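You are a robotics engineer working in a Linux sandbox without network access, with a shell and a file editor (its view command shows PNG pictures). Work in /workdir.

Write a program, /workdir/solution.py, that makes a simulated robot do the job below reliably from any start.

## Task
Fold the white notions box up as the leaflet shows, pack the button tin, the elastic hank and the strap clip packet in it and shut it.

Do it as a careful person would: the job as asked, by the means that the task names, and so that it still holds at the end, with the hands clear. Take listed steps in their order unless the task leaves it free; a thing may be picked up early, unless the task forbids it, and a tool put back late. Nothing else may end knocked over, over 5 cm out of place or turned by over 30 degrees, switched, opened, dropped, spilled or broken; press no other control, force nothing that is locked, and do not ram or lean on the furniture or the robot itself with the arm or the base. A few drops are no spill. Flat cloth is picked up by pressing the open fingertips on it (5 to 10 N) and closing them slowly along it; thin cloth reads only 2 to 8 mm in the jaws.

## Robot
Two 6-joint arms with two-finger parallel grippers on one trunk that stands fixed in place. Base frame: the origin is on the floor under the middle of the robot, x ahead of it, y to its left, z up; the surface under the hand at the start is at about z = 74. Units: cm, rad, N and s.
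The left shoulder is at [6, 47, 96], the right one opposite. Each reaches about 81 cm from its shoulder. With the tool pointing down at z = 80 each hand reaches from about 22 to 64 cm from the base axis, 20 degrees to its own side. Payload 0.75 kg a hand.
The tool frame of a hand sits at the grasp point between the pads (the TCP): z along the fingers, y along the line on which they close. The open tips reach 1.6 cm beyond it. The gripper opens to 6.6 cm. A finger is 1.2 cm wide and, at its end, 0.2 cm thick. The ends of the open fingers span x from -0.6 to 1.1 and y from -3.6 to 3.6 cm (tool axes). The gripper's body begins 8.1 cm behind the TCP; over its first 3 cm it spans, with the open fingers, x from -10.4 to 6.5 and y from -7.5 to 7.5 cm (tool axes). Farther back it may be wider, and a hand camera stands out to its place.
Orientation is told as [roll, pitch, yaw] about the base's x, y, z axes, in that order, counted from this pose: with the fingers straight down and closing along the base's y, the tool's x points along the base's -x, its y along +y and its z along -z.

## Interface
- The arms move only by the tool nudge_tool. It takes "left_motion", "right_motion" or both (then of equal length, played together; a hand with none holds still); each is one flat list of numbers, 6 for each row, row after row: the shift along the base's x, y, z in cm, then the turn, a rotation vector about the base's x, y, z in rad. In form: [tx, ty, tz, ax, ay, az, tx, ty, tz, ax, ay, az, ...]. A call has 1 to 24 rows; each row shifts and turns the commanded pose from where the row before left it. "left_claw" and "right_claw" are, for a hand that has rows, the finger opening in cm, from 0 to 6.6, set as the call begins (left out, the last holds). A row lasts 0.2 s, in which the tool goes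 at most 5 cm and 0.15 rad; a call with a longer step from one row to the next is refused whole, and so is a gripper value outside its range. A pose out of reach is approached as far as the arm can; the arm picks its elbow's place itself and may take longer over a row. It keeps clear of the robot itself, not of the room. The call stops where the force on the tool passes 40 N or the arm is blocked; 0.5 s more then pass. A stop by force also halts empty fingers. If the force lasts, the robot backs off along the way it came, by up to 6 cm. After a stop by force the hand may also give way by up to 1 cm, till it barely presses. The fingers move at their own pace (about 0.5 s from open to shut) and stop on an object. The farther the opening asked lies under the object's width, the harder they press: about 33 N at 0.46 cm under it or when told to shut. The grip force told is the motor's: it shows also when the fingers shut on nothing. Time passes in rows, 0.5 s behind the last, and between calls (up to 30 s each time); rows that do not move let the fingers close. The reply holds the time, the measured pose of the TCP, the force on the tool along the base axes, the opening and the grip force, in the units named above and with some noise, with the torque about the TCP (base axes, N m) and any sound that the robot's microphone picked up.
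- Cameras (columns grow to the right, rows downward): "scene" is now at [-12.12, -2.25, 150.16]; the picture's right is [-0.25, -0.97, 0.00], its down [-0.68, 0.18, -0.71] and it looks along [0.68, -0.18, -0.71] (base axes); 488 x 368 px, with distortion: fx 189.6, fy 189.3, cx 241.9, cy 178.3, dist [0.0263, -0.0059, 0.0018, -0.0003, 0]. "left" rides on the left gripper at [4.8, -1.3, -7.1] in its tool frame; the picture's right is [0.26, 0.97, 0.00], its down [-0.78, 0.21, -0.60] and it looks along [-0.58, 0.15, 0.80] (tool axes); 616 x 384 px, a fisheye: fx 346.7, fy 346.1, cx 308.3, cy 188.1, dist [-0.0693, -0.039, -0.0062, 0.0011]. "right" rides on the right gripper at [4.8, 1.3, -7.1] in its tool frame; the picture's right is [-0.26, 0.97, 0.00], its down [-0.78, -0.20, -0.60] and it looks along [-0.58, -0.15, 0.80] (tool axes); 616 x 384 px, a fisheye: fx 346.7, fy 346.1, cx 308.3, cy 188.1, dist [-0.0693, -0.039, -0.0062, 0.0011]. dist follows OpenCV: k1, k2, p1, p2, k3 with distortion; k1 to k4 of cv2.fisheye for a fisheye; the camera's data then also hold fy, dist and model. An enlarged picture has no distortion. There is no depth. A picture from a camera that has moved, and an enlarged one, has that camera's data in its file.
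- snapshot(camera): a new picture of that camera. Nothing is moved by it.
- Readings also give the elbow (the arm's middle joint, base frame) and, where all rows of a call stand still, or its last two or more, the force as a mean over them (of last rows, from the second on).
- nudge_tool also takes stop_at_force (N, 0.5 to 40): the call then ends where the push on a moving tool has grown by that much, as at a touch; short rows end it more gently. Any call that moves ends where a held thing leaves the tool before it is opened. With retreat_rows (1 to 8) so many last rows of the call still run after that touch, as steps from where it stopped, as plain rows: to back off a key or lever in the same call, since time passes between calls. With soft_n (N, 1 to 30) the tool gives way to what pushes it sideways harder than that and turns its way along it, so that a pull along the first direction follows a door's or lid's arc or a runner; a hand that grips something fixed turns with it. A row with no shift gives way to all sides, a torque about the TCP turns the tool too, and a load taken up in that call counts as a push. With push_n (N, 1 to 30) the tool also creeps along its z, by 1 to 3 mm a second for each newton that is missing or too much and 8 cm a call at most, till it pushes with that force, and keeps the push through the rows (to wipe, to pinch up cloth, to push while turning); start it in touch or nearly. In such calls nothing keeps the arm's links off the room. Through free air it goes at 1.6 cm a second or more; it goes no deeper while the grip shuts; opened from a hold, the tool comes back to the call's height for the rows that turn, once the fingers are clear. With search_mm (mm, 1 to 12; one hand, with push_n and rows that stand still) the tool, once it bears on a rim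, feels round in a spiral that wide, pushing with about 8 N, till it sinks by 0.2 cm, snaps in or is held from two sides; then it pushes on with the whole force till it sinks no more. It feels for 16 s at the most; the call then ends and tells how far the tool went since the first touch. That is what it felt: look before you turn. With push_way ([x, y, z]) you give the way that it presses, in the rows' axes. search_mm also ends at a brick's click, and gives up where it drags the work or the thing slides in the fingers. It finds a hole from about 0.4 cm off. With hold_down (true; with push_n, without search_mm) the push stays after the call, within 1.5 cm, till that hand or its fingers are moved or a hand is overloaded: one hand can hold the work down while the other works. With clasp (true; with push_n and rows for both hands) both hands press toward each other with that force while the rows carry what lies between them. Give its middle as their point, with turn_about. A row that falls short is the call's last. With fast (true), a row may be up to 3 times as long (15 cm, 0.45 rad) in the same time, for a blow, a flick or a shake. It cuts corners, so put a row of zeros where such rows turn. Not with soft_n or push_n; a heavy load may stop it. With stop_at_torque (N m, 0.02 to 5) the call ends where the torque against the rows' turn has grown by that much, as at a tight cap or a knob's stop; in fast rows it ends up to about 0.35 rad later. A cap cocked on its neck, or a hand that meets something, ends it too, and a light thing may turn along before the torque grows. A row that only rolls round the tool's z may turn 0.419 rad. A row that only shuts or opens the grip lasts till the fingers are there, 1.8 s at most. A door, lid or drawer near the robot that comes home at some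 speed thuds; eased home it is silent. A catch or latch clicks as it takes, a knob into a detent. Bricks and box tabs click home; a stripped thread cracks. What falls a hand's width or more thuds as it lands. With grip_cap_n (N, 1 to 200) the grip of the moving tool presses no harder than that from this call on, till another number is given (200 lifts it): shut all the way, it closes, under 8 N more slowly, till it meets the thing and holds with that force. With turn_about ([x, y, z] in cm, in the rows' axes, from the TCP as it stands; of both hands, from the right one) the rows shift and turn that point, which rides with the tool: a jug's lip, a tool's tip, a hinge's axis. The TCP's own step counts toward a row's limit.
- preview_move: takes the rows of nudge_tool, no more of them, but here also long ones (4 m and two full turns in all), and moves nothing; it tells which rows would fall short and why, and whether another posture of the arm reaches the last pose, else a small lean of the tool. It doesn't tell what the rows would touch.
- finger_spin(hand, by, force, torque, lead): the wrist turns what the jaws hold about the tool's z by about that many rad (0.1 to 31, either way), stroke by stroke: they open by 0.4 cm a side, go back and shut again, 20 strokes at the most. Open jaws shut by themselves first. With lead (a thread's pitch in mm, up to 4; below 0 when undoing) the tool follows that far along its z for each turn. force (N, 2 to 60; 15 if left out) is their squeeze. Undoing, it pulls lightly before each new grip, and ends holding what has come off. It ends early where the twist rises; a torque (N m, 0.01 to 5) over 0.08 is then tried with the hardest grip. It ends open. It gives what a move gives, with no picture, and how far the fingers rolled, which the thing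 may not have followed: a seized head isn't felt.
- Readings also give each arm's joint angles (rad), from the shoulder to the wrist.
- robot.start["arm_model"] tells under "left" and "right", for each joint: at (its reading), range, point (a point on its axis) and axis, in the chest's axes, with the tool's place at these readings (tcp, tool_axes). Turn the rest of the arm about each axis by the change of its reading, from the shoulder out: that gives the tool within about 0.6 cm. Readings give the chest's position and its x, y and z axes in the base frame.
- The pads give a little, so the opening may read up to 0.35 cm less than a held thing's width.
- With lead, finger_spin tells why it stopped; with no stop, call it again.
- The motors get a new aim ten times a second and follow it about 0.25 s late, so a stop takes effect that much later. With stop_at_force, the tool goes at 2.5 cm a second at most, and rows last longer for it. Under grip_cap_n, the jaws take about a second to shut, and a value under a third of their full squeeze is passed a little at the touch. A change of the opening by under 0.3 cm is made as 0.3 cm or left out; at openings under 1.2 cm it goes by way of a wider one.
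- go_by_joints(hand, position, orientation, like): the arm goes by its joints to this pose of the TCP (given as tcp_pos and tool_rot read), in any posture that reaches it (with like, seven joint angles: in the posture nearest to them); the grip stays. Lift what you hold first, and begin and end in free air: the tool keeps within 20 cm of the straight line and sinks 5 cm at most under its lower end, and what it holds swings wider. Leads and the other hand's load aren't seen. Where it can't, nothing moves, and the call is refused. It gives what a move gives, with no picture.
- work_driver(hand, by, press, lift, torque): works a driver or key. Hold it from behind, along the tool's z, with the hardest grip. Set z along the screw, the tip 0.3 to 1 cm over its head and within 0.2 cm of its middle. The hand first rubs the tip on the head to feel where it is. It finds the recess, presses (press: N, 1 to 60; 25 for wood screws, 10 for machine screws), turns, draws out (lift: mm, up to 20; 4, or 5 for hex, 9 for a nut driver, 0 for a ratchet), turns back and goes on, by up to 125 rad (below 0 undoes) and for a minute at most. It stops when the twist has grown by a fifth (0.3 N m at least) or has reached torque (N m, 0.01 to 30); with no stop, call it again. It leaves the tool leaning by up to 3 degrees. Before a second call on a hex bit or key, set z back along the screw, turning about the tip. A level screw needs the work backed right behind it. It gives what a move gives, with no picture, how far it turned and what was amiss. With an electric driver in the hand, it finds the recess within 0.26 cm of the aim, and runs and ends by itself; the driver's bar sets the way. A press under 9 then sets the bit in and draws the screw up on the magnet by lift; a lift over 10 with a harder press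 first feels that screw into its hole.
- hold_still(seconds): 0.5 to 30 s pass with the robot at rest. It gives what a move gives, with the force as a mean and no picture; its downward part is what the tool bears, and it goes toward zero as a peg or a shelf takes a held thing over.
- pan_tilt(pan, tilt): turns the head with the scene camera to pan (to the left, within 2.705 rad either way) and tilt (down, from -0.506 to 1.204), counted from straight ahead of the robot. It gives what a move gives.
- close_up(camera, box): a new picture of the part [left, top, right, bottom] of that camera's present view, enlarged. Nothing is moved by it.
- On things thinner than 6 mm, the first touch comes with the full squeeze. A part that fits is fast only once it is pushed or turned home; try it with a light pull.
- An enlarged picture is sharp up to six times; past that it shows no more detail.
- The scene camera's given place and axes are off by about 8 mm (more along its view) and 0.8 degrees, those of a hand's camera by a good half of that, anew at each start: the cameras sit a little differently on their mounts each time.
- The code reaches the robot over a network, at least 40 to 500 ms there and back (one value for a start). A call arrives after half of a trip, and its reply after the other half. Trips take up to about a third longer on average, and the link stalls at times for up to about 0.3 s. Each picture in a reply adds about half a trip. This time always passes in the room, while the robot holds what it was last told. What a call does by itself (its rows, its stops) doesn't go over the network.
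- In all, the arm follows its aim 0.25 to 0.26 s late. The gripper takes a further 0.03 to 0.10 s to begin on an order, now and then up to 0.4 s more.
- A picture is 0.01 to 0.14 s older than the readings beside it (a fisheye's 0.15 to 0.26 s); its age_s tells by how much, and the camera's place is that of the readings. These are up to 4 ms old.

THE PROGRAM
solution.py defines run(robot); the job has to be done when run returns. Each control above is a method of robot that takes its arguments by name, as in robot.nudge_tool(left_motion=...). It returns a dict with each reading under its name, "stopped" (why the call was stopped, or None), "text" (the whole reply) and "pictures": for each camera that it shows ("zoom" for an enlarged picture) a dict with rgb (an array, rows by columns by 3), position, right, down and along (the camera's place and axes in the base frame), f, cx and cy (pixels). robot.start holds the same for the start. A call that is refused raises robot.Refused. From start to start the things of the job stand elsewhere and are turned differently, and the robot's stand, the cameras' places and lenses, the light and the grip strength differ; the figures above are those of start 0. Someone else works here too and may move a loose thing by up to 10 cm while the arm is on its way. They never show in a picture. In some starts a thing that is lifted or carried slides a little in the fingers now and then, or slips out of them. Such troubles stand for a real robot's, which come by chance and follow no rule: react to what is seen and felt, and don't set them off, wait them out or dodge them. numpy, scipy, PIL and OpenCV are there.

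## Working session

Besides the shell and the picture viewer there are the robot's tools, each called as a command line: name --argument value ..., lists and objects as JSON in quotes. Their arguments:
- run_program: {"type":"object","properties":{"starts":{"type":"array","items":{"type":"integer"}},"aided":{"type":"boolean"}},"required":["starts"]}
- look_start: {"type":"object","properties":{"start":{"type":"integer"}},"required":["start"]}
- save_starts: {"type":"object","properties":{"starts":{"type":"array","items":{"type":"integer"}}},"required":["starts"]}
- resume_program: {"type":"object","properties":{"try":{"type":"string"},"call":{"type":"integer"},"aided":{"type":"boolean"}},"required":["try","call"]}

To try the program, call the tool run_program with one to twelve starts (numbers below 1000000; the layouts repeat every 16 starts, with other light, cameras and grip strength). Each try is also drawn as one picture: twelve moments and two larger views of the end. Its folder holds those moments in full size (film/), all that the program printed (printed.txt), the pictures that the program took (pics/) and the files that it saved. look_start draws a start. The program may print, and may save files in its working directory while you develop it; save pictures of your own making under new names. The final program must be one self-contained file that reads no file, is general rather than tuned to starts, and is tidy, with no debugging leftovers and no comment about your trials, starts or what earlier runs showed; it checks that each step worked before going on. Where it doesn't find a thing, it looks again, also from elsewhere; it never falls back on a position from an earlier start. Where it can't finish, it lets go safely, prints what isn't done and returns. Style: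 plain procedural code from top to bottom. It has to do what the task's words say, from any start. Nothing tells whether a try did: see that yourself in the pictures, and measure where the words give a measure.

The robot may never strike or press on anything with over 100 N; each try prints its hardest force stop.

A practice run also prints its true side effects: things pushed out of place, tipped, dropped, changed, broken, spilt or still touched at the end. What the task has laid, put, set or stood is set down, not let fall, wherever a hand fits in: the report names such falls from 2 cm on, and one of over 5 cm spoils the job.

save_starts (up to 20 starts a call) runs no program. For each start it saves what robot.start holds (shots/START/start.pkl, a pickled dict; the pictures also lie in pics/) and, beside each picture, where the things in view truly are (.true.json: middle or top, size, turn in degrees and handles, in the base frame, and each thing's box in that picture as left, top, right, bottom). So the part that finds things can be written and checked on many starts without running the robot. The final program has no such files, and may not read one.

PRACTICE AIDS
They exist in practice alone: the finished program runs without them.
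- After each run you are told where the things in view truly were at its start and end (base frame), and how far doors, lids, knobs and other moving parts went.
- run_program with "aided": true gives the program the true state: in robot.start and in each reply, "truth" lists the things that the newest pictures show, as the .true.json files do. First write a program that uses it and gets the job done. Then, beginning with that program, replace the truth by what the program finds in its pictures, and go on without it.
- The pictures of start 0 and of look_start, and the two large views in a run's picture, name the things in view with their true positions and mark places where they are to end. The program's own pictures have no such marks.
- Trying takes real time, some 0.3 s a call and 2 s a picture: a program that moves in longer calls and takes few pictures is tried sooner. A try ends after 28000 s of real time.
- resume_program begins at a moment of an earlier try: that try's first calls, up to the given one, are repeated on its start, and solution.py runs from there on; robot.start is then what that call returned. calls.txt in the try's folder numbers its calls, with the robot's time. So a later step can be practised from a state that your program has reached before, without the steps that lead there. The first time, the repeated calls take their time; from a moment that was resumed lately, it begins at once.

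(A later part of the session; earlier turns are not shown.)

View /workdir/runs/003_start12/pics/004_zoom.png

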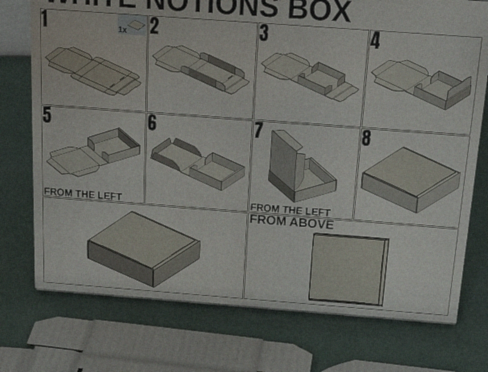

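View /workdir/runs/003_start12/pics/005_zoom.png

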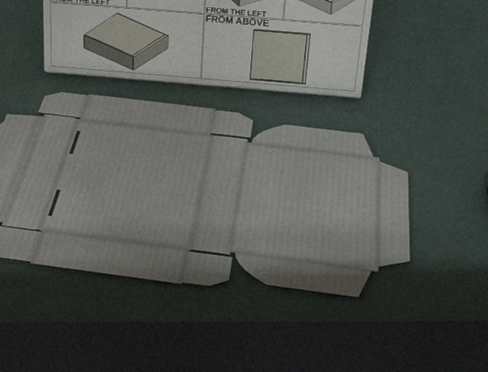

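View /workdir/runs/003_start12/film.png

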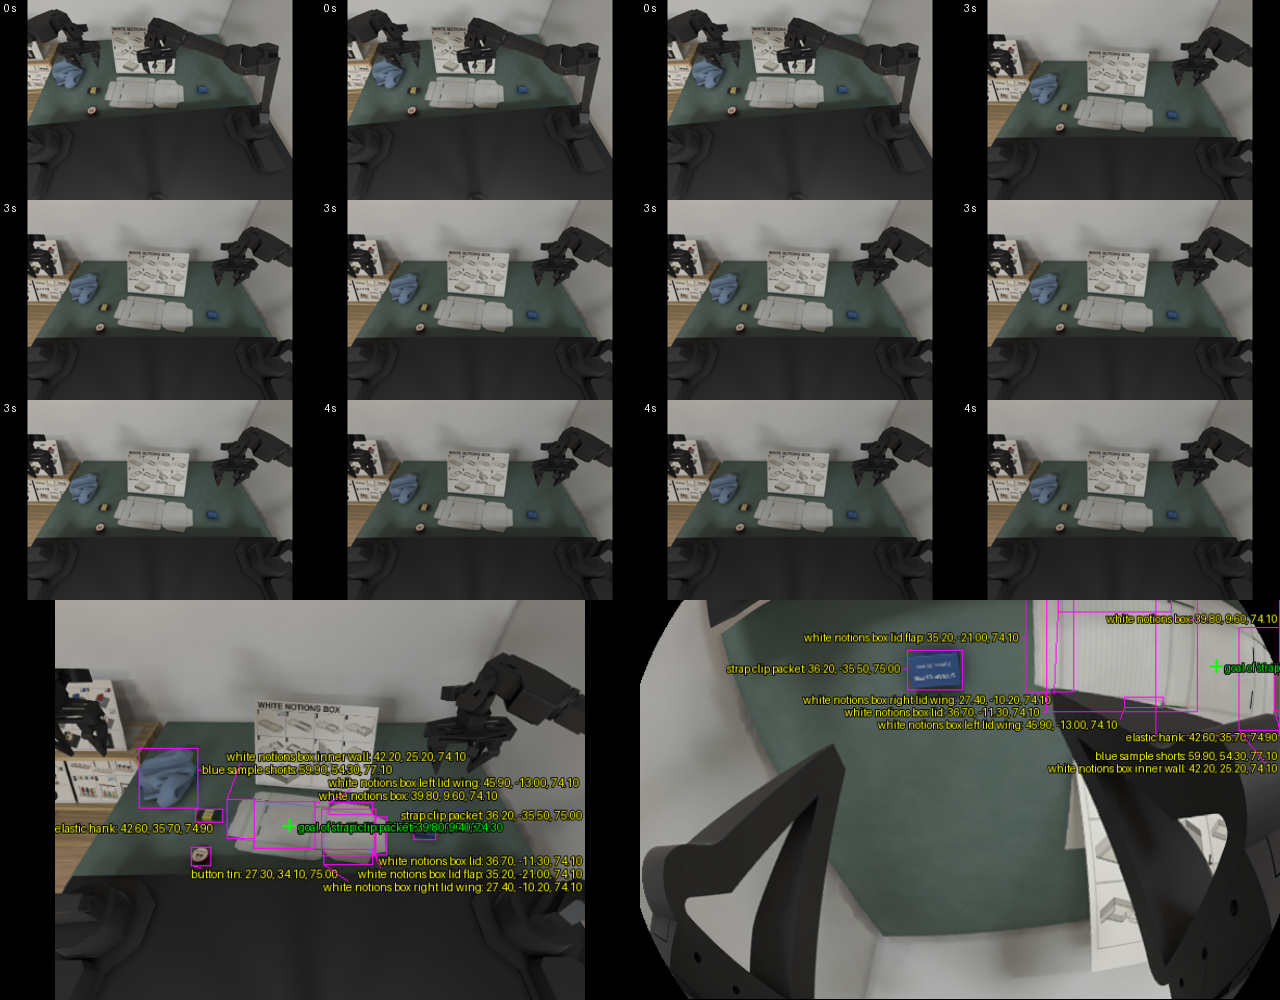

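```bash
cd /workdir; cat > solution.py <<'EOF'
import numpy as np, cv2, json
def run(robot):
    r = robot.nudge_tool(left_motion=[0,4,1,0,0,0]*6, right_motion=[0,-4,1,0,0,0]*6)
    r = robot.pan_tilt(pan=0.0, tilt=0.85)
    r = robot.snapshot(camera='scene')
    p = r['pictures']['scene']
    def proj(P):
        d=np.array(P)-p['position']
        return p['cx']+p['f']*d@p['right']/(d@p['along']), p['cy']+p['f']*d@p['down']/(d@p['along'])
    for P,w in (([40,18,74],40),([40,0,74],40),([37,-15,74],40)):
        u,v=proj(P)
        r=robot.close_up(camera='scene', box=[int(u-w),int(v-w*.75),int(u+w),int(v+w*.75)])
    # right hand near leaflet
    c=np.array(r.get('right_tcp_pos',[28.7,-28.6,110.3]))
    d=(np.array([42,0,104])-c)/10
    r = robot.nudge_tool(right_motion=(list(d)+[0,-0.05,0])*10)
    print(r['text'])
    r=robot.snapshot(camera='right')
    for b in ([100,0,340,150],[280,0,520,150],[100,100,340,250],[280,100,520,250]):
        r=robot.close_up(camera='right', box=b)
    print(json.dumps(r.get('truth')))
EOF
```

```text
(no output)
```

run_program --starts '[10]' --aided true

```text
start 10: the program ran to its end; ended at 7 s after 12 calls; force stops 0; side effects: none; picture: runs/004_start10/film.png
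truly, at the start (base frame, cm): white notions box middle [40.4, 8.5, 74.1], turned 180.0 degrees; button tin middle [33.7, 36.0, 75.0], turned -88.0 degrees; white notions box inside top [40.4, 8.3, 74.3], turned 180.0 degrees; elastic hank middle [44.0, 38.2, 74.9], turned -96.0 degrees; strap clip packet middle [42.7, -33.1, 75.0], turned -77.0 degrees; white notions box inner wall middle [40.4, 24.2, 74.1], turned to 0.0 degrees (shut 90.0, open 0.0); white notions box wall top middle [40.4, 21.8, 74.1], turned to -0.0 degrees (shut 90.0, open 0.0); white notions box front wall middle [40.4, 19.3, 74.1], turned to -0.0 degrees (shut 90.0, open 0.0); white notions box right front ear middle [30.1, 19.5, 74.1], turned to -0.0 degrees (shut 90.0, open 0.0); white notions box left front ear middle [50.7, 19.5, 74.1], turned to -0.0 degrees (shut 90.0, open 0.0); white notions box right back ear middle [30.1, -2.3, 74.1], turned to 0.0 degrees (shut 90.0, open 0.0); white notions box right side middle [30.1, 8.5, 74.1], turned to 0.0 degrees (shut 90.0, open 0.0); white notions box right lid wing middle [31.0, -12.9, 74.1], turned to 0.0 degrees (shut 90.0, open 0.0); white notions box back wall middle [40.4, -2.4, 74.1], turned to -0.0 degrees (shut 90.0, open 0.0); white notions box lid middle [40.4, -12.7, 74.1], turned to 0.0 degrees (shut 90.0, open 0.0); white notions box left side middle [50.7, 8.4, 74.1], turned to 0.0 degrees (shut 90.0, open 0.0)
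truly, at the end (base frame, cm): white notions box middle [40.4, 8.5, 74.1], turned 180.0 degrees; button tin middle [33.7, 36.0, 75.0], turned -88.0 degrees; white notions box inside top [40.4, 8.3, 74.3], turned 180.0 degrees; elastic hank middle [44.0, 38.2, 74.9], turned -96.0 degrees; strap clip packet middle [42.7, -33.1, 75.0], turned -77.0 degrees; white notions box back wall middle [40.4, -2.4, 74.1], turned to -0.0 degrees (shut 90.0, open 0.0); white notions box left back ear middle [50.7, -2.3, 74.1], turned to 0.0 degrees (shut 90.0, open 0.0); white notions box right back ear middle [30.1, -2.3, 74.1], turned to 0.0 degrees (shut 90.0, open 0.0); white notions box left side middle [50.7, 8.4, 74.1], turned to 0.0 degrees (shut 90.0, open 0.0); white notions box lid middle [40.4, -12.7, 74.1], turned to 0.0 degrees (shut 90.0, open 0.0); white notions box right side middle [30.1, 8.5, 74.1], turned to 0.0 degrees (shut 90.0, open 0.0); white notions box left lid wing middle [49.7, -13.0, 74.1], turned to 0.0 degrees (shut 90.0, open 0.0); white notions box right lid wing middle [31.0, -12.9, 74.1], turned to 0.0 degrees (shut 90.0, open 0.0); white notions box front wall middle [40.4, 19.3, 74.1], turned to -0.0 degrees (shut 90.0, open 0.0); white notions box wall top middle [40.4, 21.8, 74.1], turned to -0.0 degrees (shut 90.0, open 0.0); white notions box left front ear middle [50.7, 19.5, 74.1], turned to -0.0 degrees (shut 90.0, open 0.0)
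truly, parts that move: white notions box inner wall turns from 90 (shut) to 0 (open) degrees: 0 at the start, 0 to 0 on the way, 0 at the end; white notions box wall top turns from 90 (shut) to 0 (open) degrees: -0 at the start, -0 to -0 on the way, -0 at the end; white notions box front wall turns from 90 (shut) to 0 (open) degrees: -0 at the start, -0 to -0 on the way, -0 at the end; white notions box right front ear turns from 90 (shut) to 0 (open) degrees: -0 at the start, -0 to -0 on the way, -0 at the end; white notions box left front ear turns from 90 (shut) to 0 (open) degrees: -0 at the start, -0 to -0 on the way, -0 at the end; white notions box right back ear turns from 90 (shut) to 0 (open) degrees: 0 at the start, 0 to 0 on the way, 0 at the end; white notions box right side turns from 90 (shut) to 0 (open) degrees: 0 at the start, 0 to 0 on the way, 0 at the end; white notions box right lid wing turns from 90 (shut) to 0 (open) degrees: 0 at the start, 0 to 0 on the way, 0 at the end
3], "size": [13.6, 13.6], "yaw": 180.0}, {"name": "elastic hank", "centre": [44.0, 38.2, 74.9], "size": [7.8, 4.0, 1.8], "yaw": -96.0, "tilt": 0, "foot_top_z": [74.0, 75.8]}, {"name": "strap clip packet", "centre": [42.7, -33.1, 75.0], "size": [6.2, 4.2, 2.0], "yaw": -77.0, "tilt": 0, "foot_top_z": [74.0, 76.0]}, {"name": "white notions box back wall", "centre": [40.4, -2.4, 74.1], "moves": "turns", "axis": [-1.0, 0.0, 0.0], "pivot": [40.4, -0.2, 74.1], "now": -0.0, "shut_open": [90.0, 0.0]}, {"name": "white notions box left back ear", "centre": [50.7, -2.3, 74.1], "handles": [[49.8, -4.1, 74.1]], "moves": "turns", "axis": [-1.0, 0.0, 0.0], "pivot": [50.8, 0.1, 74.1], "now": 0.0, "shut_open": [90.0, 0.0]}, {"name": "white notions box right back ear", "centre": [30.1, -2.3, 74.1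], "handles": [[30.5, -4.1, 74.1]], "moves": "turns", "axis": [-1.0, 0.0, 0.0], "pivot": [30.0, 0.1, 74.1], "now": 0.0, "shut_open": [90.0, 0.0]}, {"name": "white notions box left side", "centre": [50.7, 8.4, 74.1], "moves": "turns", "axis": [0.0, -1.0, 0.0], "pivot": [48.6, 8.4, 74.1], "now": 0.0, "shut_open": [90.0, 0.0]}, {"name": "white notions box lid", "centre": [40.4, -12.7, 74.1], "moves": "turns", "axis": [-1.0, 0.0, 0.0], "pivot": [40.4, -4.5, 74.1], "now": 0.0, "shut_open": [90.0, 0.0]}, {"name": "white notions box right side", "centre": [30.1, 8.5, 74.1], "moves": "turns", "axis": [0.0, 1.0, 0.0], "pivot": [32.3, 8.5, 74.1], "now": 0.0, "shut_open": [90.0, 0.0]}, {"name": "white notions box left lid wing", "centre": [49.7, -13.0, 74.1], "handles": [[50.8, -13.9, 74.1]], "moves": "turns", "axis": [0.0, -1.0, 0.0], "pivot": [48.1, -12.7, 74.1], "now": 0.0, "shut_open": [90.0, 0.0]}, {"name": "white notions box right lid wing", "centre": [31.0, -12.9, 74.1], "handles": [[30.0, -13.9, 74.1]], "moves": "turns", "axis": [0.0, 1.0, 0.0], "pivot": [32.7, -12.7, 74.1], "now": 0.0, "shut_open": [90.0, 0.0]}, {"name": "white notions box front wall", "centre": [40.4, 19.3, 74.1], "moves": "turns", "axis": [1.0, 0.0, 0.0], "pivot": [40.4, 17.1, 74.1], "now": -0.0, "shut_open": [90.0, 0.0]}, {"name": "white notions box wall top", "centre": [40.4, 21.8, 74.1], "moves": "turns", "axis": [1.0, 0.0, 0.0], "pivot": [40.4, 21.4, 74.1], "now": -0.0, "shut_open": [90.0, 0.0]}, {"name": "white notions box left front ear", "centre": [50.7, 19.5, 74.1], "handles": [[49.8, 21.6, 74.1]], "moves": "turns", "axis": [1.0, 0.0, 0.0], "pivot": [50.8, 16.8, 74.1], "now": -0.0, "shut_open": [90.0, 0.0]}]
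```

```bash
cd /workdir; ls runs/004_start10/pics; cat > mont.py <<'EOF'
import sys,cv2,numpy as np
def mont(files,out,cols=2,scale=1.0,label=True):
    ims=[]
    for f in files:
        im=cv2.imread(f)
        if scale!=1: im=cv2.resize(im,None,fx=scale,fy=scale,interpolation=cv2.INTER_CUBIC if scale>1 else cv2.INTER_AREA)
        if label: cv2.putText(im,f.split('/')[-1][:-4],(3,14),0,0.5,(0,255,255),1)
        ims.append(im)
    h=max(i.shape[0] for i in ims); w=max(i.shape[1] for i in ims)
    rows=(len(ims)+cols-1)//cols
    M=np.zeros((rows*h,cols*w,3),np.uint8)
    for k,im in enumerate(ims):
        M[k//cols*h:k//cols*h+im.shape[0],k%cols*w:k%cols*w+im.shape[1]]=im
    cv2.imwrite(out,M)
if __name__=='__main__':
    mont(sys.argv[4:],sys.argv[1],int(sys.argv[2]),float(sys.argv[3]))
EOF
python3 mont.py tmp/m.png 2 1.3 runs/004_start10/pics/00[4-6]_zoom.png runs/004_start10/pics/008_right.png;  python3 mont.py tmp/m2.png 2 1.3 runs/004_start10/pics/009_zoom.png runs/004_start10/pics/01*_zoom.png
```

```text
000_left.json
000_left.png
000_right.json
000_right.png
000_scene.json
000_scene.png
003_scene.json
003_scene.png
004_zoom.json
004_zoom.png
005_zoom.json
005_zoom.png
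006_zoom.json
006_zoom.png
008_right.json
008_right.png
009_zoom.json
009_zoom.png
010_zoom.json
010_zoom.png
011_zoom.json
011_zoom.png
012_zoom.json
012_zoom.png
```

View /workdir/tmp/m.png

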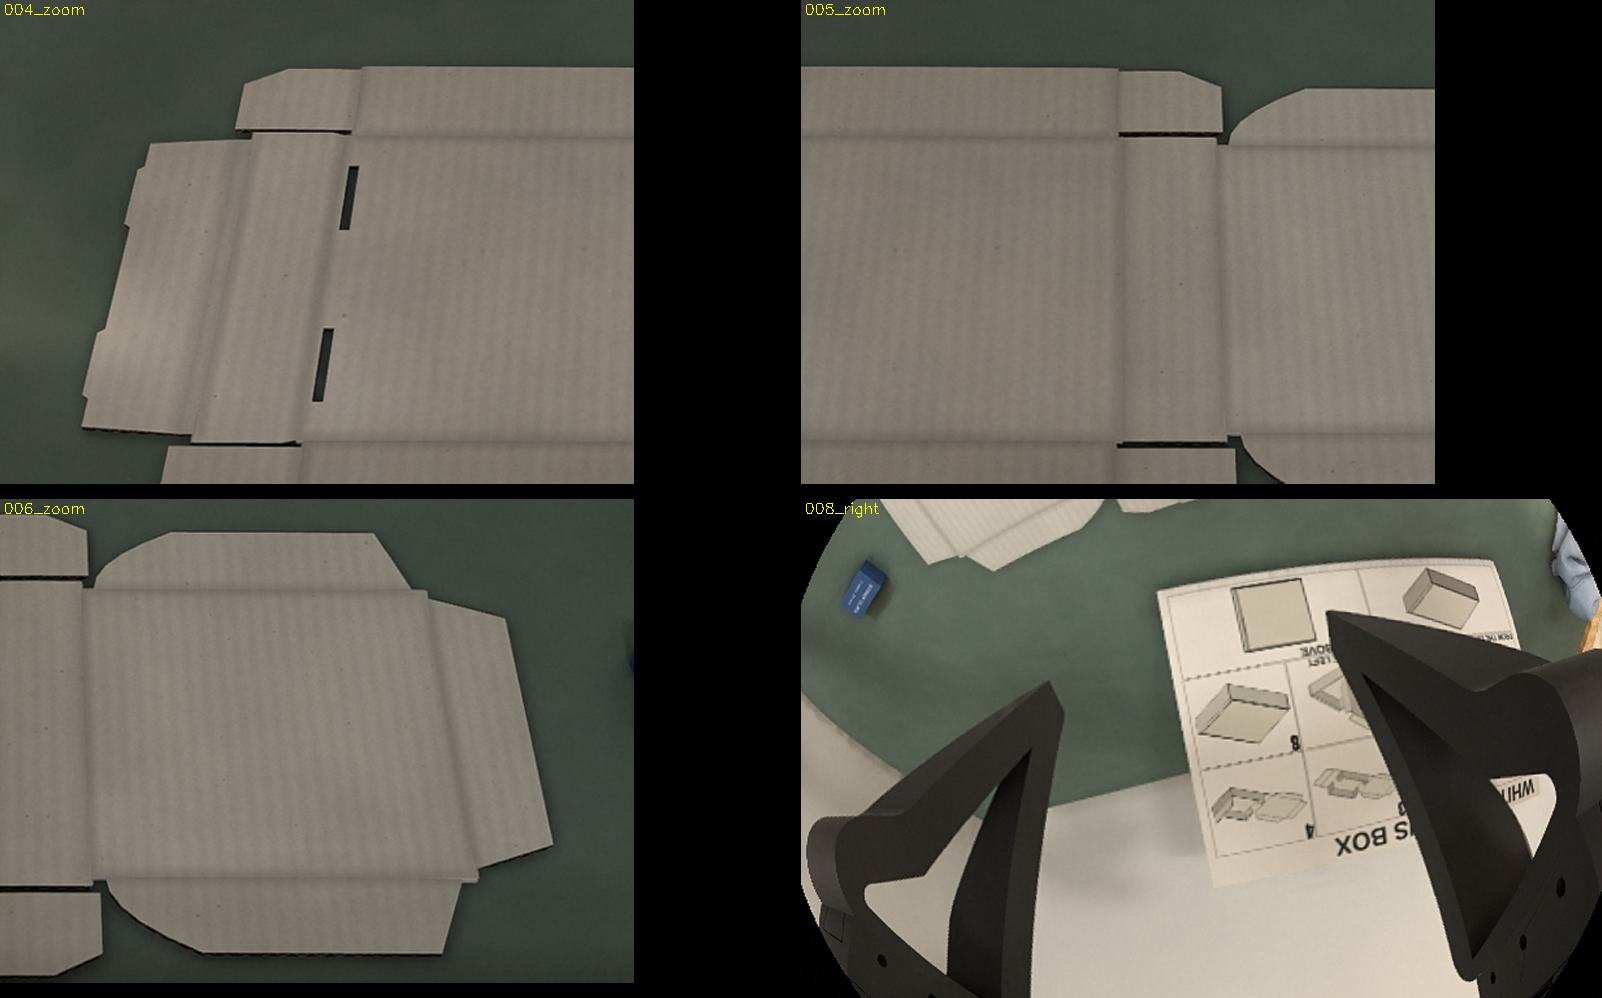

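View /workdir/tmp/m2.png

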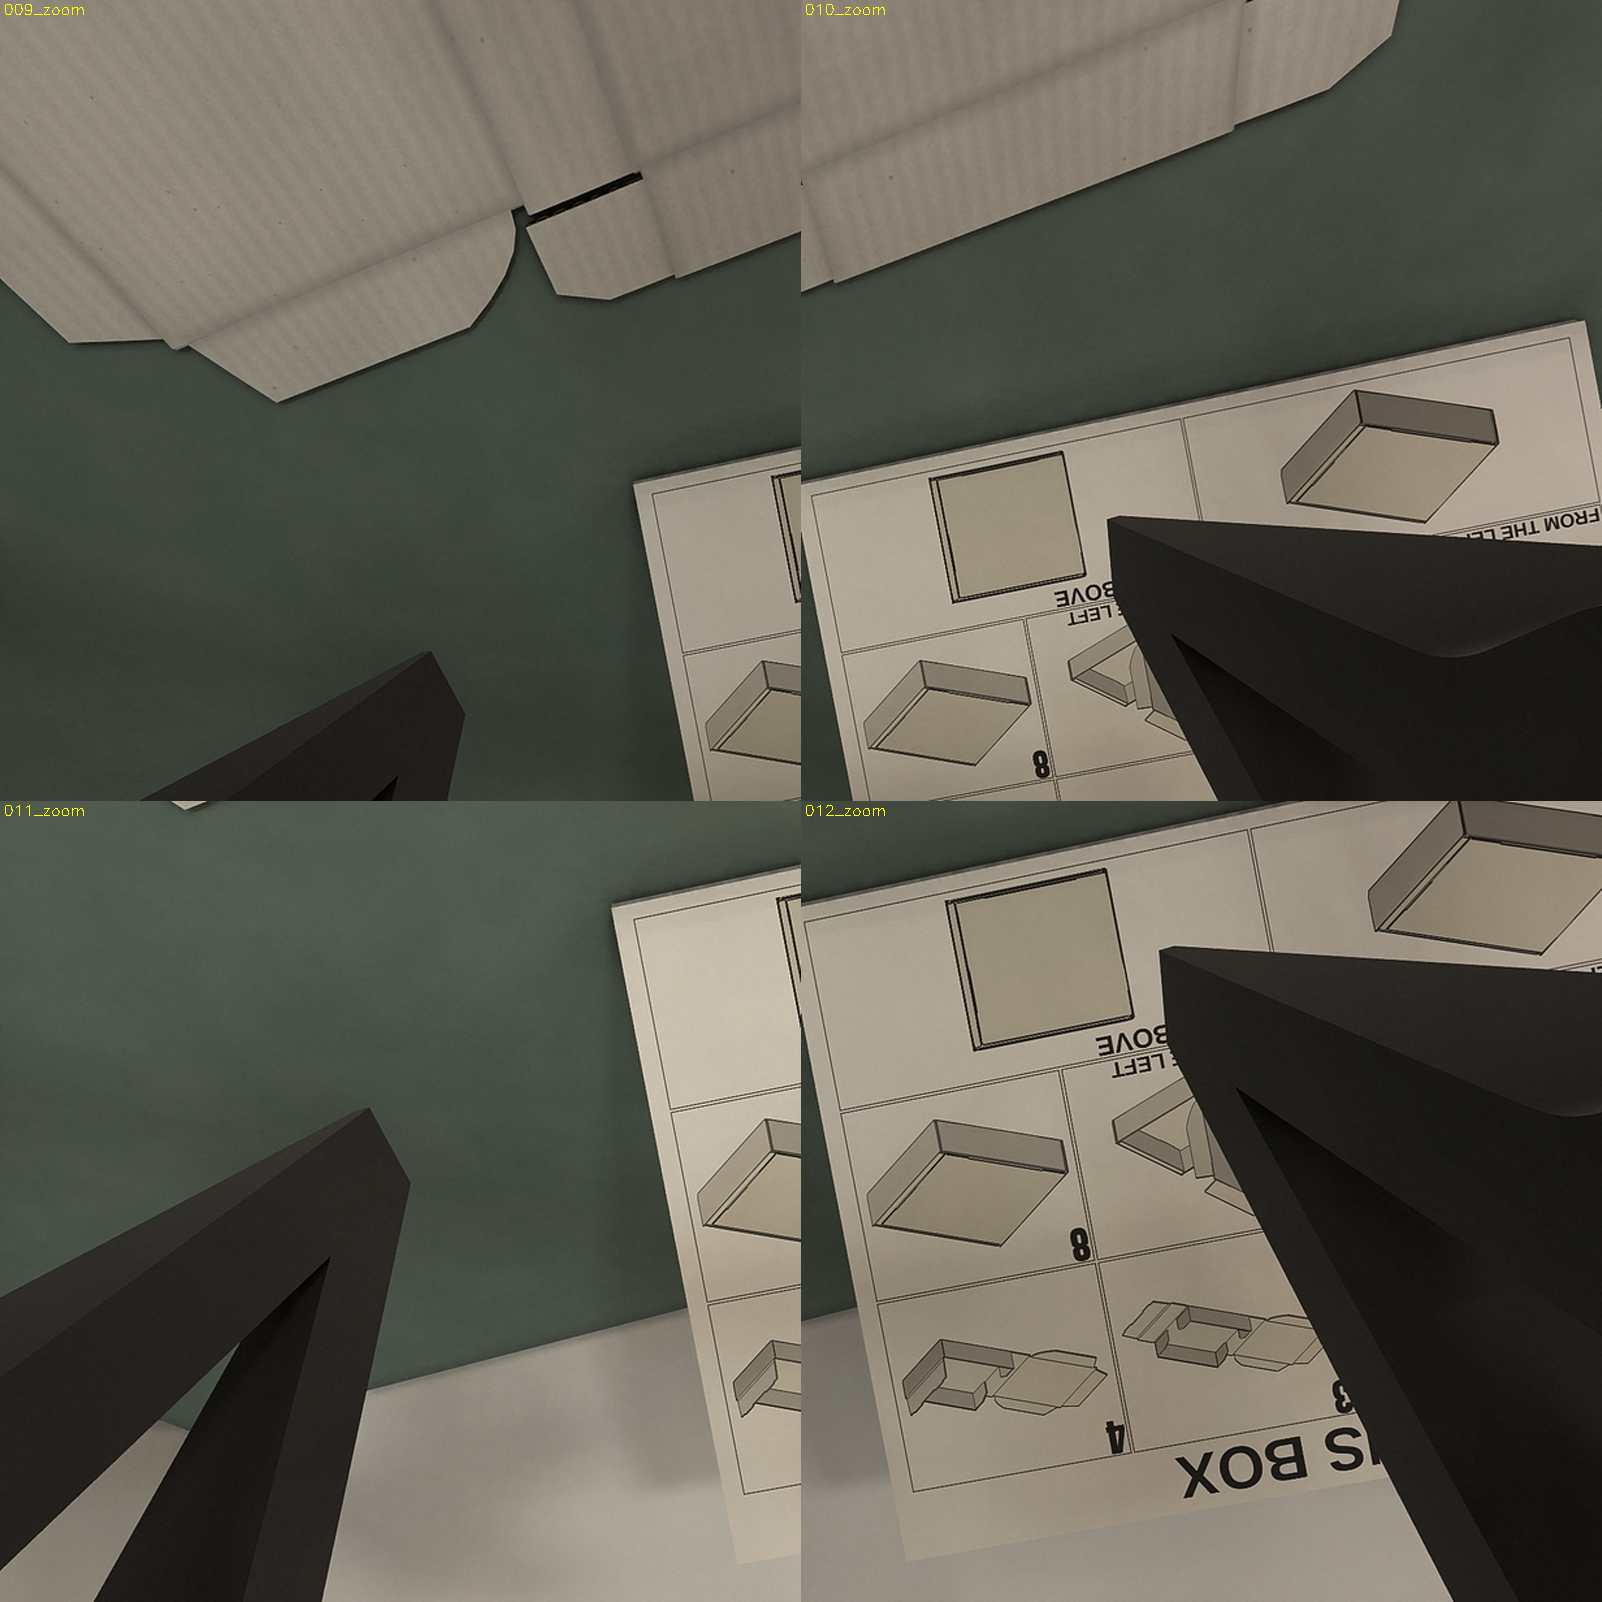

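```bash
cd /workdir; cat > solution.py <<'EOF'
import numpy as np, cv2, json
def run(robot):
    r = robot.nudge_tool(left_motion=[0,4,1,0,0,0]*6, right_motion=[0,-4,1,0,0,0]*6)
    r = robot.pan_tilt(pan=0.0, tilt=0.85)
    r = robot.snapshot(camera='scene')
    p = r['pictures']['scene']
    def proj(P):
        d=np.array(P)-p['position']
        return p['cx']+p['f']*d@p['right']/(d@p['along']), p['cy']+p['f']*d@p['down']/(d@p['along'])
    for P,w in (([64,12,87],24),([64,-3,87],24),([40,23,74],40),([40,8,74],40),([40,-8,74],40),([40,-20,74],40)):
        u,v=proj(P)
        r=robot.close_up(camera='scene', box=[int(u-w),int(v-w*.75),int(u+w),int(v+w*.75)])
    r=robot.close_up(camera='scene', box=[180,100,320,205])
EOF
```

```text
(no output)
```

run_program --starts '[10]'

```text
start 10: the program ran to its end; ended at 4 s after 10 calls; force stops 0; side effects: none; picture: runs/005_start10/film.png
truly, at the start (base frame, cm): white notions box middle [40.4, 8.5, 74.1], turned 180.0 degrees; button tin middle [33.7, 36.0, 75.0], turned -88.0 degrees; white notions box inside top [40.4, 8.3, 74.3], turned 180.0 degrees; elastic hank middle [44.0, 38.2, 74.9], turned -96.0 degrees; strap clip packet middle [42.7, -33.1, 75.0], turned -77.0 degrees; white notions box inner wall middle [40.4, 24.2, 74.1], turned to 0.0 degrees (shut 90.0, open 0.0); white notions box wall top middle [40.4, 21.8, 74.1], turned to -0.0 degrees (shut 90.0, open 0.0); white notions box front wall middle [40.4, 19.3, 74.1], turned to -0.0 degrees (shut 90.0, open 0.0); white notions box right front ear middle [30.1, 19.5, 74.1], turned to -0.0 degrees (shut 90.0, open 0.0); white notions box left front ear middle [50.7, 19.5, 74.1], turned to -0.0 degrees (shut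 90.0, open 0.0); white notions box right back ear middle [30.1, -2.3, 74.1], turned to 0.0 degrees (shut 90.0, open 0.0); white notions box right side middle [30.1, 8.5, 74.1], turned to 0.0 degrees (shut 90.0, open 0.0); white notions box right lid wing middle [31.0, -12.9, 74.1], turned to 0.0 degrees (shut 90.0, open 0.0); white notions box back wall middle [40.4, -2.4, 74.1], turned to -0.0 degrees (shut 90.0, open 0.0); white notions box lid middle [40.4, -12.7, 74.1], turned to 0.0 degrees (shut 90.0, open 0.0); white notions box left side middle [50.7, 8.4, 74.1], turned to 0.0 degrees (shut 90.0, open 0.0)
truly, at the end (base frame, cm): white notions box middle [40.4, 8.5, 74.1], turned 180.0 degrees; button tin middle [33.7, 36.0, 75.0], turned -88.0 degrees; white notions box inside top [40.4, 8.3, 74.3], turned 180.0 degrees; elastic hank middle [44.0, 38.2, 74.9], turned -96.0 degrees; strap clip packet middle [42.7, -33.1, 75.0], turned -77.0 degrees; white notions box lid flap middle [40.4, -22.5, 74.1], turned to 0.0 degrees (shut 90.0, open 0.0); white notions box right lid wing middle [31.0, -12.9, 74.1], turned to 0.0 degrees (shut 90.0, open 0.0); white notions box lid middle [40.4, -12.7, 74.1], turned to 0.0 degrees (shut 90.0, open 0.0); blue sample shorts middle [64.9, 59.3, 77.1], its own corners (two of the hem, then the upper outer ends) [[60.8, 55.3, 74.1], [73.5, 58.1, 74.2], [69.9, 63.1, 74.1], [56.4, 64.0, 74.1]], the middle of its top edge [65.3, 70.1, 74.4], 23% lying open; white notions box inner wall middle [40.4, 24.2, 74.1], turned to 0.0 degrees (shut 90.0, open 0.0); white notions box right back ear middle [30.1, -2.3, 74.1], turned to 0.0 degrees (shut 90.0, open 0.0); white notions box left lid wing middle [49.7, -13.0, 74.1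], turned to 0.0 degrees (shut 90.0, open 0.0); white notions box wall top middle [40.4, 21.8, 74.1], turned to -0.0 degrees (shut 90.0, open 0.0); white notions box back wall middle [40.4, -2.4, 74.1], turned to -0.0 degrees (shut 90.0, open 0.0)
truly, parts that move: white notions box inner wall turns from 90 (shut) to 0 (open) degrees: 0 at the start, 0 to 0 on the way, 0 at the end; white notions box wall top turns from 90 (shut) to 0 (open) degrees: -0 at the start, -0 to -0 on the way, -0 at the end; white notions box front wall turns from 90 (shut) to 0 (open) degrees: -0 at the start, -0 to -0 on the way, -0 at the end; white notions box right front ear turns from 90 (shut) to 0 (open) degrees: -0 at the start, -0 to -0 on the way, -0 at the end; white notions box left front ear turns from 90 (shut) to 0 (open) degrees: -0 at the start, -0 to -0 on the way, -0 at the end; white notions box right back ear turns from 90 (shut) to 0 (open) degrees: 0 at the start, 0 to 0 on the way, 0 at the end; white notions box right side turns from 90 (shut) to 0 (open) degrees: 0 at the start, 0 to 0 on the way, 0 at the end; white notions box right lid wing turns from 90 (shut) to 0 (open) degrees: 0 at the start, 0 to 0 on the way, 0 at the end
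```

```bash
cd /workdir; python3 mont.py tmp/m.png 2 1.7 runs/005_start10/pics/00[45]_zoom.png; cat runs/005_start10/pics/004_zoom.json
```

```text
{"position": [-12.2, -0.0, 149.59], "right": [0.0, -1.0, 0.0], "down": [-0.7517, 0.0, -0.6595], "along": [0.6595, 0.0, -0.7517], "f": 2557.3, "cx": 568.0, "cy": 617.1, "age_s": 0.136}
```

View /workdir/tmp/m.png

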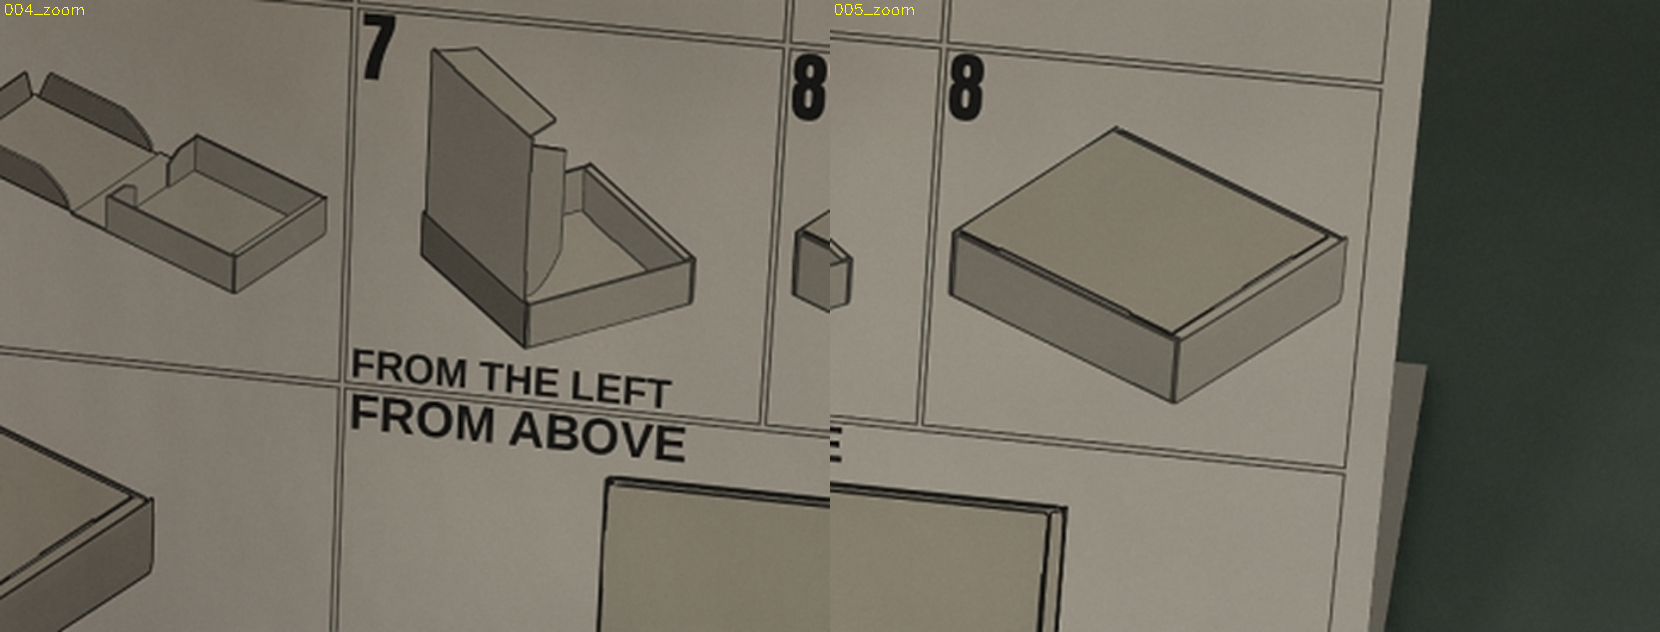

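```bash
mkdir -p /workdir/dev; cd /workdir; cat > dev/lib0.py <<'EOF'
import numpy as np, cv2, json, pickle, time
from scipy.spatial.transform import Rotation as Rot
np.set_printoptions(precision=2, suppress=True, linewidth=200)
R0 = np.diag([-1.0, 1.0, -1.0])
HANDS = ('left', 'right')
class S: pass
def rv(v): return Rot.from_rotvec(v).as_matrix()
def lg(R): return Rot.from_matrix(R).as_rotvec()
def unit(v):
    v = np.asarray(v, float); return v / np.linalg.norm(v)
def frame(z, y):
    z = unit(z); y = unit(np.asarray(y, float) - z * np.dot(y, z))
    return np.column_stack([np.cross(y, z), y, z])
def note(r):
    if 'left_tcp_pos' in r: S.r = r
    if r.get('truth'):
        for t in r['truth']: S.truth[t['name'].replace('white notions box', 'B')] = t
    return r
def pose(h):
    return np.array(S.r[h + '_tcp_pos'], float), Rot.from_euler('xyz', S.r[h + '_tool_rot']).as_matrix() @ R0
def begin(robot):
    S.robot = robot; S.truth = {}; note(robot.start)
    S.cmd = {h: pose(h) for h in HANDS}
def rows_to(a, b, n):
    return [np.r_[(b[0] - a[0]) / n, lg(b[1] @ a[1].T) / n]] * n
def nrows(a, b, v, w=0.14):
    return max(1, int(np.ceil(max(np.linalg.norm(b[0] - a[0]) / v, np.linalg.norm(lg(b[1] @ a[1].T)) / w))))
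def play(rows, claws={}, **kw):
    n = max(len(x) for x in rows.values())
    for k in range(0, n, 24):
        a = {}
        for h in rows:
            rr = list(rows[h]) + [np.zeros(6)] * (n - len(rows[h]))
            a[h + '_motion'] = [float(x) for x in np.ravel(rr[k:k + 24])]
            if h in claws: a[h + '_claw'] = float(claws[h])
            p, R = S.cmd[h]
            for x in rr[k:k + 24]: p = p + x[:3]; R = rv(x[3:]) @ R
            S.cmd[h] = (p, R)
        r = note(S.robot.nudge_tool(**a, **kw))
        if r['stopped']:
            print('   STOP', r['stopped']); break
    return r
def move(v=3.0, claws={}, rest=0, n=None, **kw):
    tg = {h: kw.pop(h) for h in HANDS if h in kw}
    tg = {h: (np.array(t[0], float), S.cmd[h][1] if t[1] is None else t[1]) for h, t in tg.items()}
    n = n or max(nrows(S.cmd[h], t, v) for h, t in tg.items())
    return play({h: rows_to(S.cmd[h], t, n) + [np.zeros(6)] * rest for h, t in tg.items()}, claws, **kw)
def path(h, pts, v=1.0, claws={}, **kw):
    a = S.cmd[h]; rows = []
    for b in pts:
        b = (np.array(b[0], float), a[1] if b[1] is None else b[1])
        rows += rows_to(a, b, nrows(a, b, v)); a = b
    return play({h: rows}, claws, **kw)
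def shift(h, d, v=1.0, **kw):
    return move(v=v, **{h: (S.cmd[h][0] + np.array(d, float), None)}, **kw)
def show(h, tag=''):
    p, R = pose(h)
    print(f"{tag} t={S.r['time_s']:.1f} {h} p", p, 'p-cmd', p - S.cmd[h][0], 'rot', np.degrees(lg(R @ S.cmd[h][1].T)).round(1), 'F', S.r[h + '_force'], 'w', S.r[h + '_grip_width'])
def project(c, P):
    d = np.atleast_2d(P) - c['position']
    x, y, z = d @ c['right'], d @ c['down'], d @ c['along']
    m = c.get('model')
    if m == 'fisheye':
        r = np.hypot(x, y) + 1e-12; t = np.arctan2(r, z); k = c['dist']
        s = t * (1 + k[0] * t**2 + k[1] * t**4 + k[2] * t**6 + k[3] * t**8) / r
        u, v = x * s, y * s
    else:
        u, v = x / z, y / z
        if m == 'radial':
            k = c['dist']; r2 = u * u + v * v; s = 1 + k[0] * r2 + k[1] * r2**2 + k[4] * r2**3
            u, v = u * s + 2 * k[2] * u * v + k[3] * (r2 + 2 * u * u), v * s + k[2] * (r2 + 2 * v * v) + 2 * k[3] * u * v
    return np.column_stack([c['cx'] + c['f'] * u, c['cy'] + c.get('fy', c['f']) * v])
def snap(cam):
    r = note(S.robot.snapshot(camera=cam)); c = r['pictures'][cam]
    if cam == 'scene': S.scene = c
    return c
def zoom_at(P, half):
    c = S.scene
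    u, v = project(c, np.array(P, float))[0]
    w = half * c['f'] / ((np.array(P) - c['position']) @ c['along'])
    r = note(S.robot.close_up(camera='scene', box=[int(u - w), int(v - w * .75), int(u + w), int(v + w * .75)]))
    return r['pictures']['zoom']
def angles(tag=''):
    print(tag, ' '.join(f"{n[2:].replace(' ', '_')}={t['now']:.0f}" for n, t in sorted(S.truth.items()) if 'now' in t and abs(t['now']) > 0.4), '| box', S.truth['B']['centre'], S.truth['B']['yaw'], S.truth['B']['tilt'])
EOF
cat > dev/e1.py <<'EOF'
def run(robot):
    begin(robot)
    move(left=([35,40,105],R0), right=([35,-30,105],R0))
    show('left'); show('right')
    for i in range(3):
        shift('right',[0,0,0]); show('right','zero')
    note(robot.pan_tilt(pan=0.0, tilt=0.85)); snap('scene')
    P=np.array([35,0,100.]); view=unit(P+[0,-6,0]-S.scene['position'])
    z=unit(np.array([0,1,0])-view*view[1])
    for y,cl in ((np.cross(view,z),6.6),(view,6.6),(-np.cross(view,z),0)):
        try:
            move(right=(P,frame(z,y)),claws={'right':cl},rest=2); show('right')
            zoom_at(P+[0,-7,0],15)
            zoom_at(P+[0,-2,0],7)
        except robot.Refused as e: print(e)
    snap('right')
EOF
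cat dev/lib0.py dev/e1.py > solution.py
```

```text
(no output)
```

run_program --starts '[10]' --aided true

```text
start 10: the program ran to its end; ended at 18 s after 16 calls; force stops 0; side effects: none; picture: runs/006_start10/film.png
truly, at the start (base frame, cm): white notions box middle [40.4, 8.5, 74.1], turned 180.0 degrees; button tin middle [33.7, 36.0, 75.0], turned -88.0 degrees; white notions box inside top [40.4, 8.3, 74.3], turned 180.0 degrees; elastic hank middle [44.0, 38.2, 74.9], turned -96.0 degrees; strap clip packet middle [42.7, -33.1, 75.0], turned -77.0 degrees; white notions box inner wall middle [40.4, 24.2, 74.1], turned to 0.0 degrees (shut 90.0, open 0.0); white notions box wall top middle [40.4, 21.8, 74.1], turned to -0.0 degrees (shut 90.0, open 0.0); white notions box front wall middle [40.4, 19.3, 74.1], turned to -0.0 degrees (shut 90.0, open 0.0); white notions box right front ear middle [30.1, 19.5, 74.1], turned to -0.0 degrees (shut 90.0, open 0.0); white notions box left front ear middle [50.7, 19.5, 74.1], turned to -0.0 degrees (shut 90.0, open 0.0); white notions box right back ear middle [30.1, -2.3, 74.1], turned to 0.0 degrees (shut 90.0, open 0.0); white notions box right side middle [30.1, 8.5, 74.1], turned to 0.0 degrees (shut 90.0, open 0.0); white notions box right lid wing middle [31.0, -12.9, 74.1], turned to 0.0 degrees (shut 90.0, open 0.0); white notions box back wall middle [40.4, -2.4, 74.1], turned to -0.0 degrees (shut 90.0, open 0.0); white notions box lid middle [40.4, -12.7, 74.1], turned to 0.0 degrees (shut 90.0, open 0.0); white notions box left side middle [50.7, 8.4, 74.1], turned to 0.0 degrees (shut 90.0, open 0.0)
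truly, at the end (base frame, cm): white notions box middle [40.4, 8.5, 74.1], turned 180.0 degrees; button tin middle [33.7, 36.0, 75.0], turned -88.0 degrees; white notions box inside top [40.4, 8.3, 74.3], turned 180.0 degrees; elastic hank middle [44.0, 38.2, 74.9], turned -96.0 degrees; strap clip packet middle [42.7, -33.1, 75.0], turned -77.0 degrees; white notions box back wall middle [40.4, -2.4, 74.1], turned to -0.0 degrees (shut 90.0, open 0.0); white notions box right back ear middle [30.1, -2.3, 74.1], turned to 0.0 degrees (shut 90.0, open 0.0); white notions box right side middle [30.1, 8.5, 74.1], turned to 0.0 degrees (shut 90.0, open 0.0); white notions box lid middle [40.4, -12.7, 74.1], turned to 0.0 degrees (shut 90.0, open 0.0); white notions box right lid wing middle [31.0, -12.9, 74.1], turned to 0.0 degrees (shut 90.0, open 0.0); white notions box left back ear middle [50.7, -2.3, 74.1], turned to 0.0 degrees (shut 90.0, open 0.0); white notions box left side middle [50.7, 8.4, 74.1], turned to 0.0 degrees (shut 90.0, open 0.0); white notions box left lid wing middle [49.7, -13.0, 74.1], turned to 0.0 degrees (shut 90.0, open 0.0); white notions box front wall middle [40.4, 19.3, 74.1], turned to -0.0 degrees (shut 90.0, open 0.0); white notions box right front ear middle [30.1, 19.5, 74.1], turned to -0.0 degrees (shut 90.0, open 0.0); white notions box lid flap middle [40.4, -22.5, 74.1], turned to 0.0 degrees (shut 90.0, open 0.0)
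truly, parts that move: white notions box inner wall turns from 90 (shut) to 0 (open) degrees: 0 at the start, 0 to 0 on the way, 0 at the end; white notions box wall top turns from 90 (shut) to 0 (open) degrees: -0 at the start, -0 to -0 on the way, -0 at the end; white notions box front wall turns from 90 (shut) to 0 (open) degrees: -0 at the start, -0 to -0 on the way, -0 at the end; white notions box right front ear turns from 90 (shut) to 0 (open) degrees: -0 at the start, -0 to -0 on the way, -0 at the end; white notions box left front ear turns from 90 (shut) to 0 (open) degrees: -0 at the start, -0 to -0 on the way, -0 at the end; white notions box right back ear turns from 90 (shut) to 0 (open) degrees: 0 at the start, 0 to 0 on the way, 0 at the end; white notions box right side turns from 90 (shut) to 0 (open) degrees: 0 at the start, 0 to 0 on the way, 0 at the end; white notions box right lid wing turns from 90 (shut) to 0 (open) degrees: 0 at the start, 0 to 0 on the way, 0 at the end
 t=2.6 left p [ 35.1   39.96 104.46] p-cmd [ 0.1  -0.04 -0.54] rot [ 0.   0.8 -0.2] F [2.1, -0.2, -4.6] w 6.6
 t=2.6 right p [ 35.12 -30.02 105.56] p-cmd [ 0.12 -0.02  0.56] rot [ 0.4  0.6 -0.2] F [7.9, 5.3, 4.3] w 6.6
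zero t=3.4 right p [ 35.08 -30.03 105.57] p-cmd [ 0.08 -0.03  0.57] rot [ 0.5  0.6 -0.1] F [8.1, 4.6, 3.9] w 6.6
zero t=4.2 right p [ 35.07 -30.03 105.56] p-cmd [ 0.07 -0.03  0.56] rot [ 0.5  0.6 -0.1] F [7.3, 5.5, 3.1] w 6.6
zero t=5.0 right p [ 35.05 -30.05 105.56] p-cmd [ 0.05 -0.05  0.56] rot [ 0.5  0.6 -0.1] F [7.1, 4.9, 3.7] w 6.6
 t=9.9 right p [ 34.97  -0.25 100.31] p-cmd [-0.03 -0.25  0.31] rot [-0.8  0.7 -1.4] F [-4.4, -4.3, 2.2] w 6.6
 t=13.5 right p [34.59 -0.19 99.71] p-cmd [-0.41 -0.19 -0.29] rot [-2.8  0.7 -0.1] F [-5.4, -3.6, -1.1] w 6.6
 t=17.2 right p [ 34.62  -0.14 100.23] p-cmd [-0.38 -0.14  0.23] rot [-1.2 -1.8  1.7] F [-5.2, -4.0, 2.2] w 0.0
```

```bash
cd /workdir; ls runs/006_start10/pics/*zoom.png; python3 mont.py tmp/m.png 2 1.2 runs/006_start10/pics/*_zoom.png
```

```text
runs/006_start10/pics/009_zoom.png
runs/006_start10/pics/010_zoom.png
runs/006_start10/pics/013_zoom.png
runs/006_start10/pics/014_zoom.png
runs/006_start10/pics/016_zoom.png
runs/006_start10/pics/017_zoom.png
```

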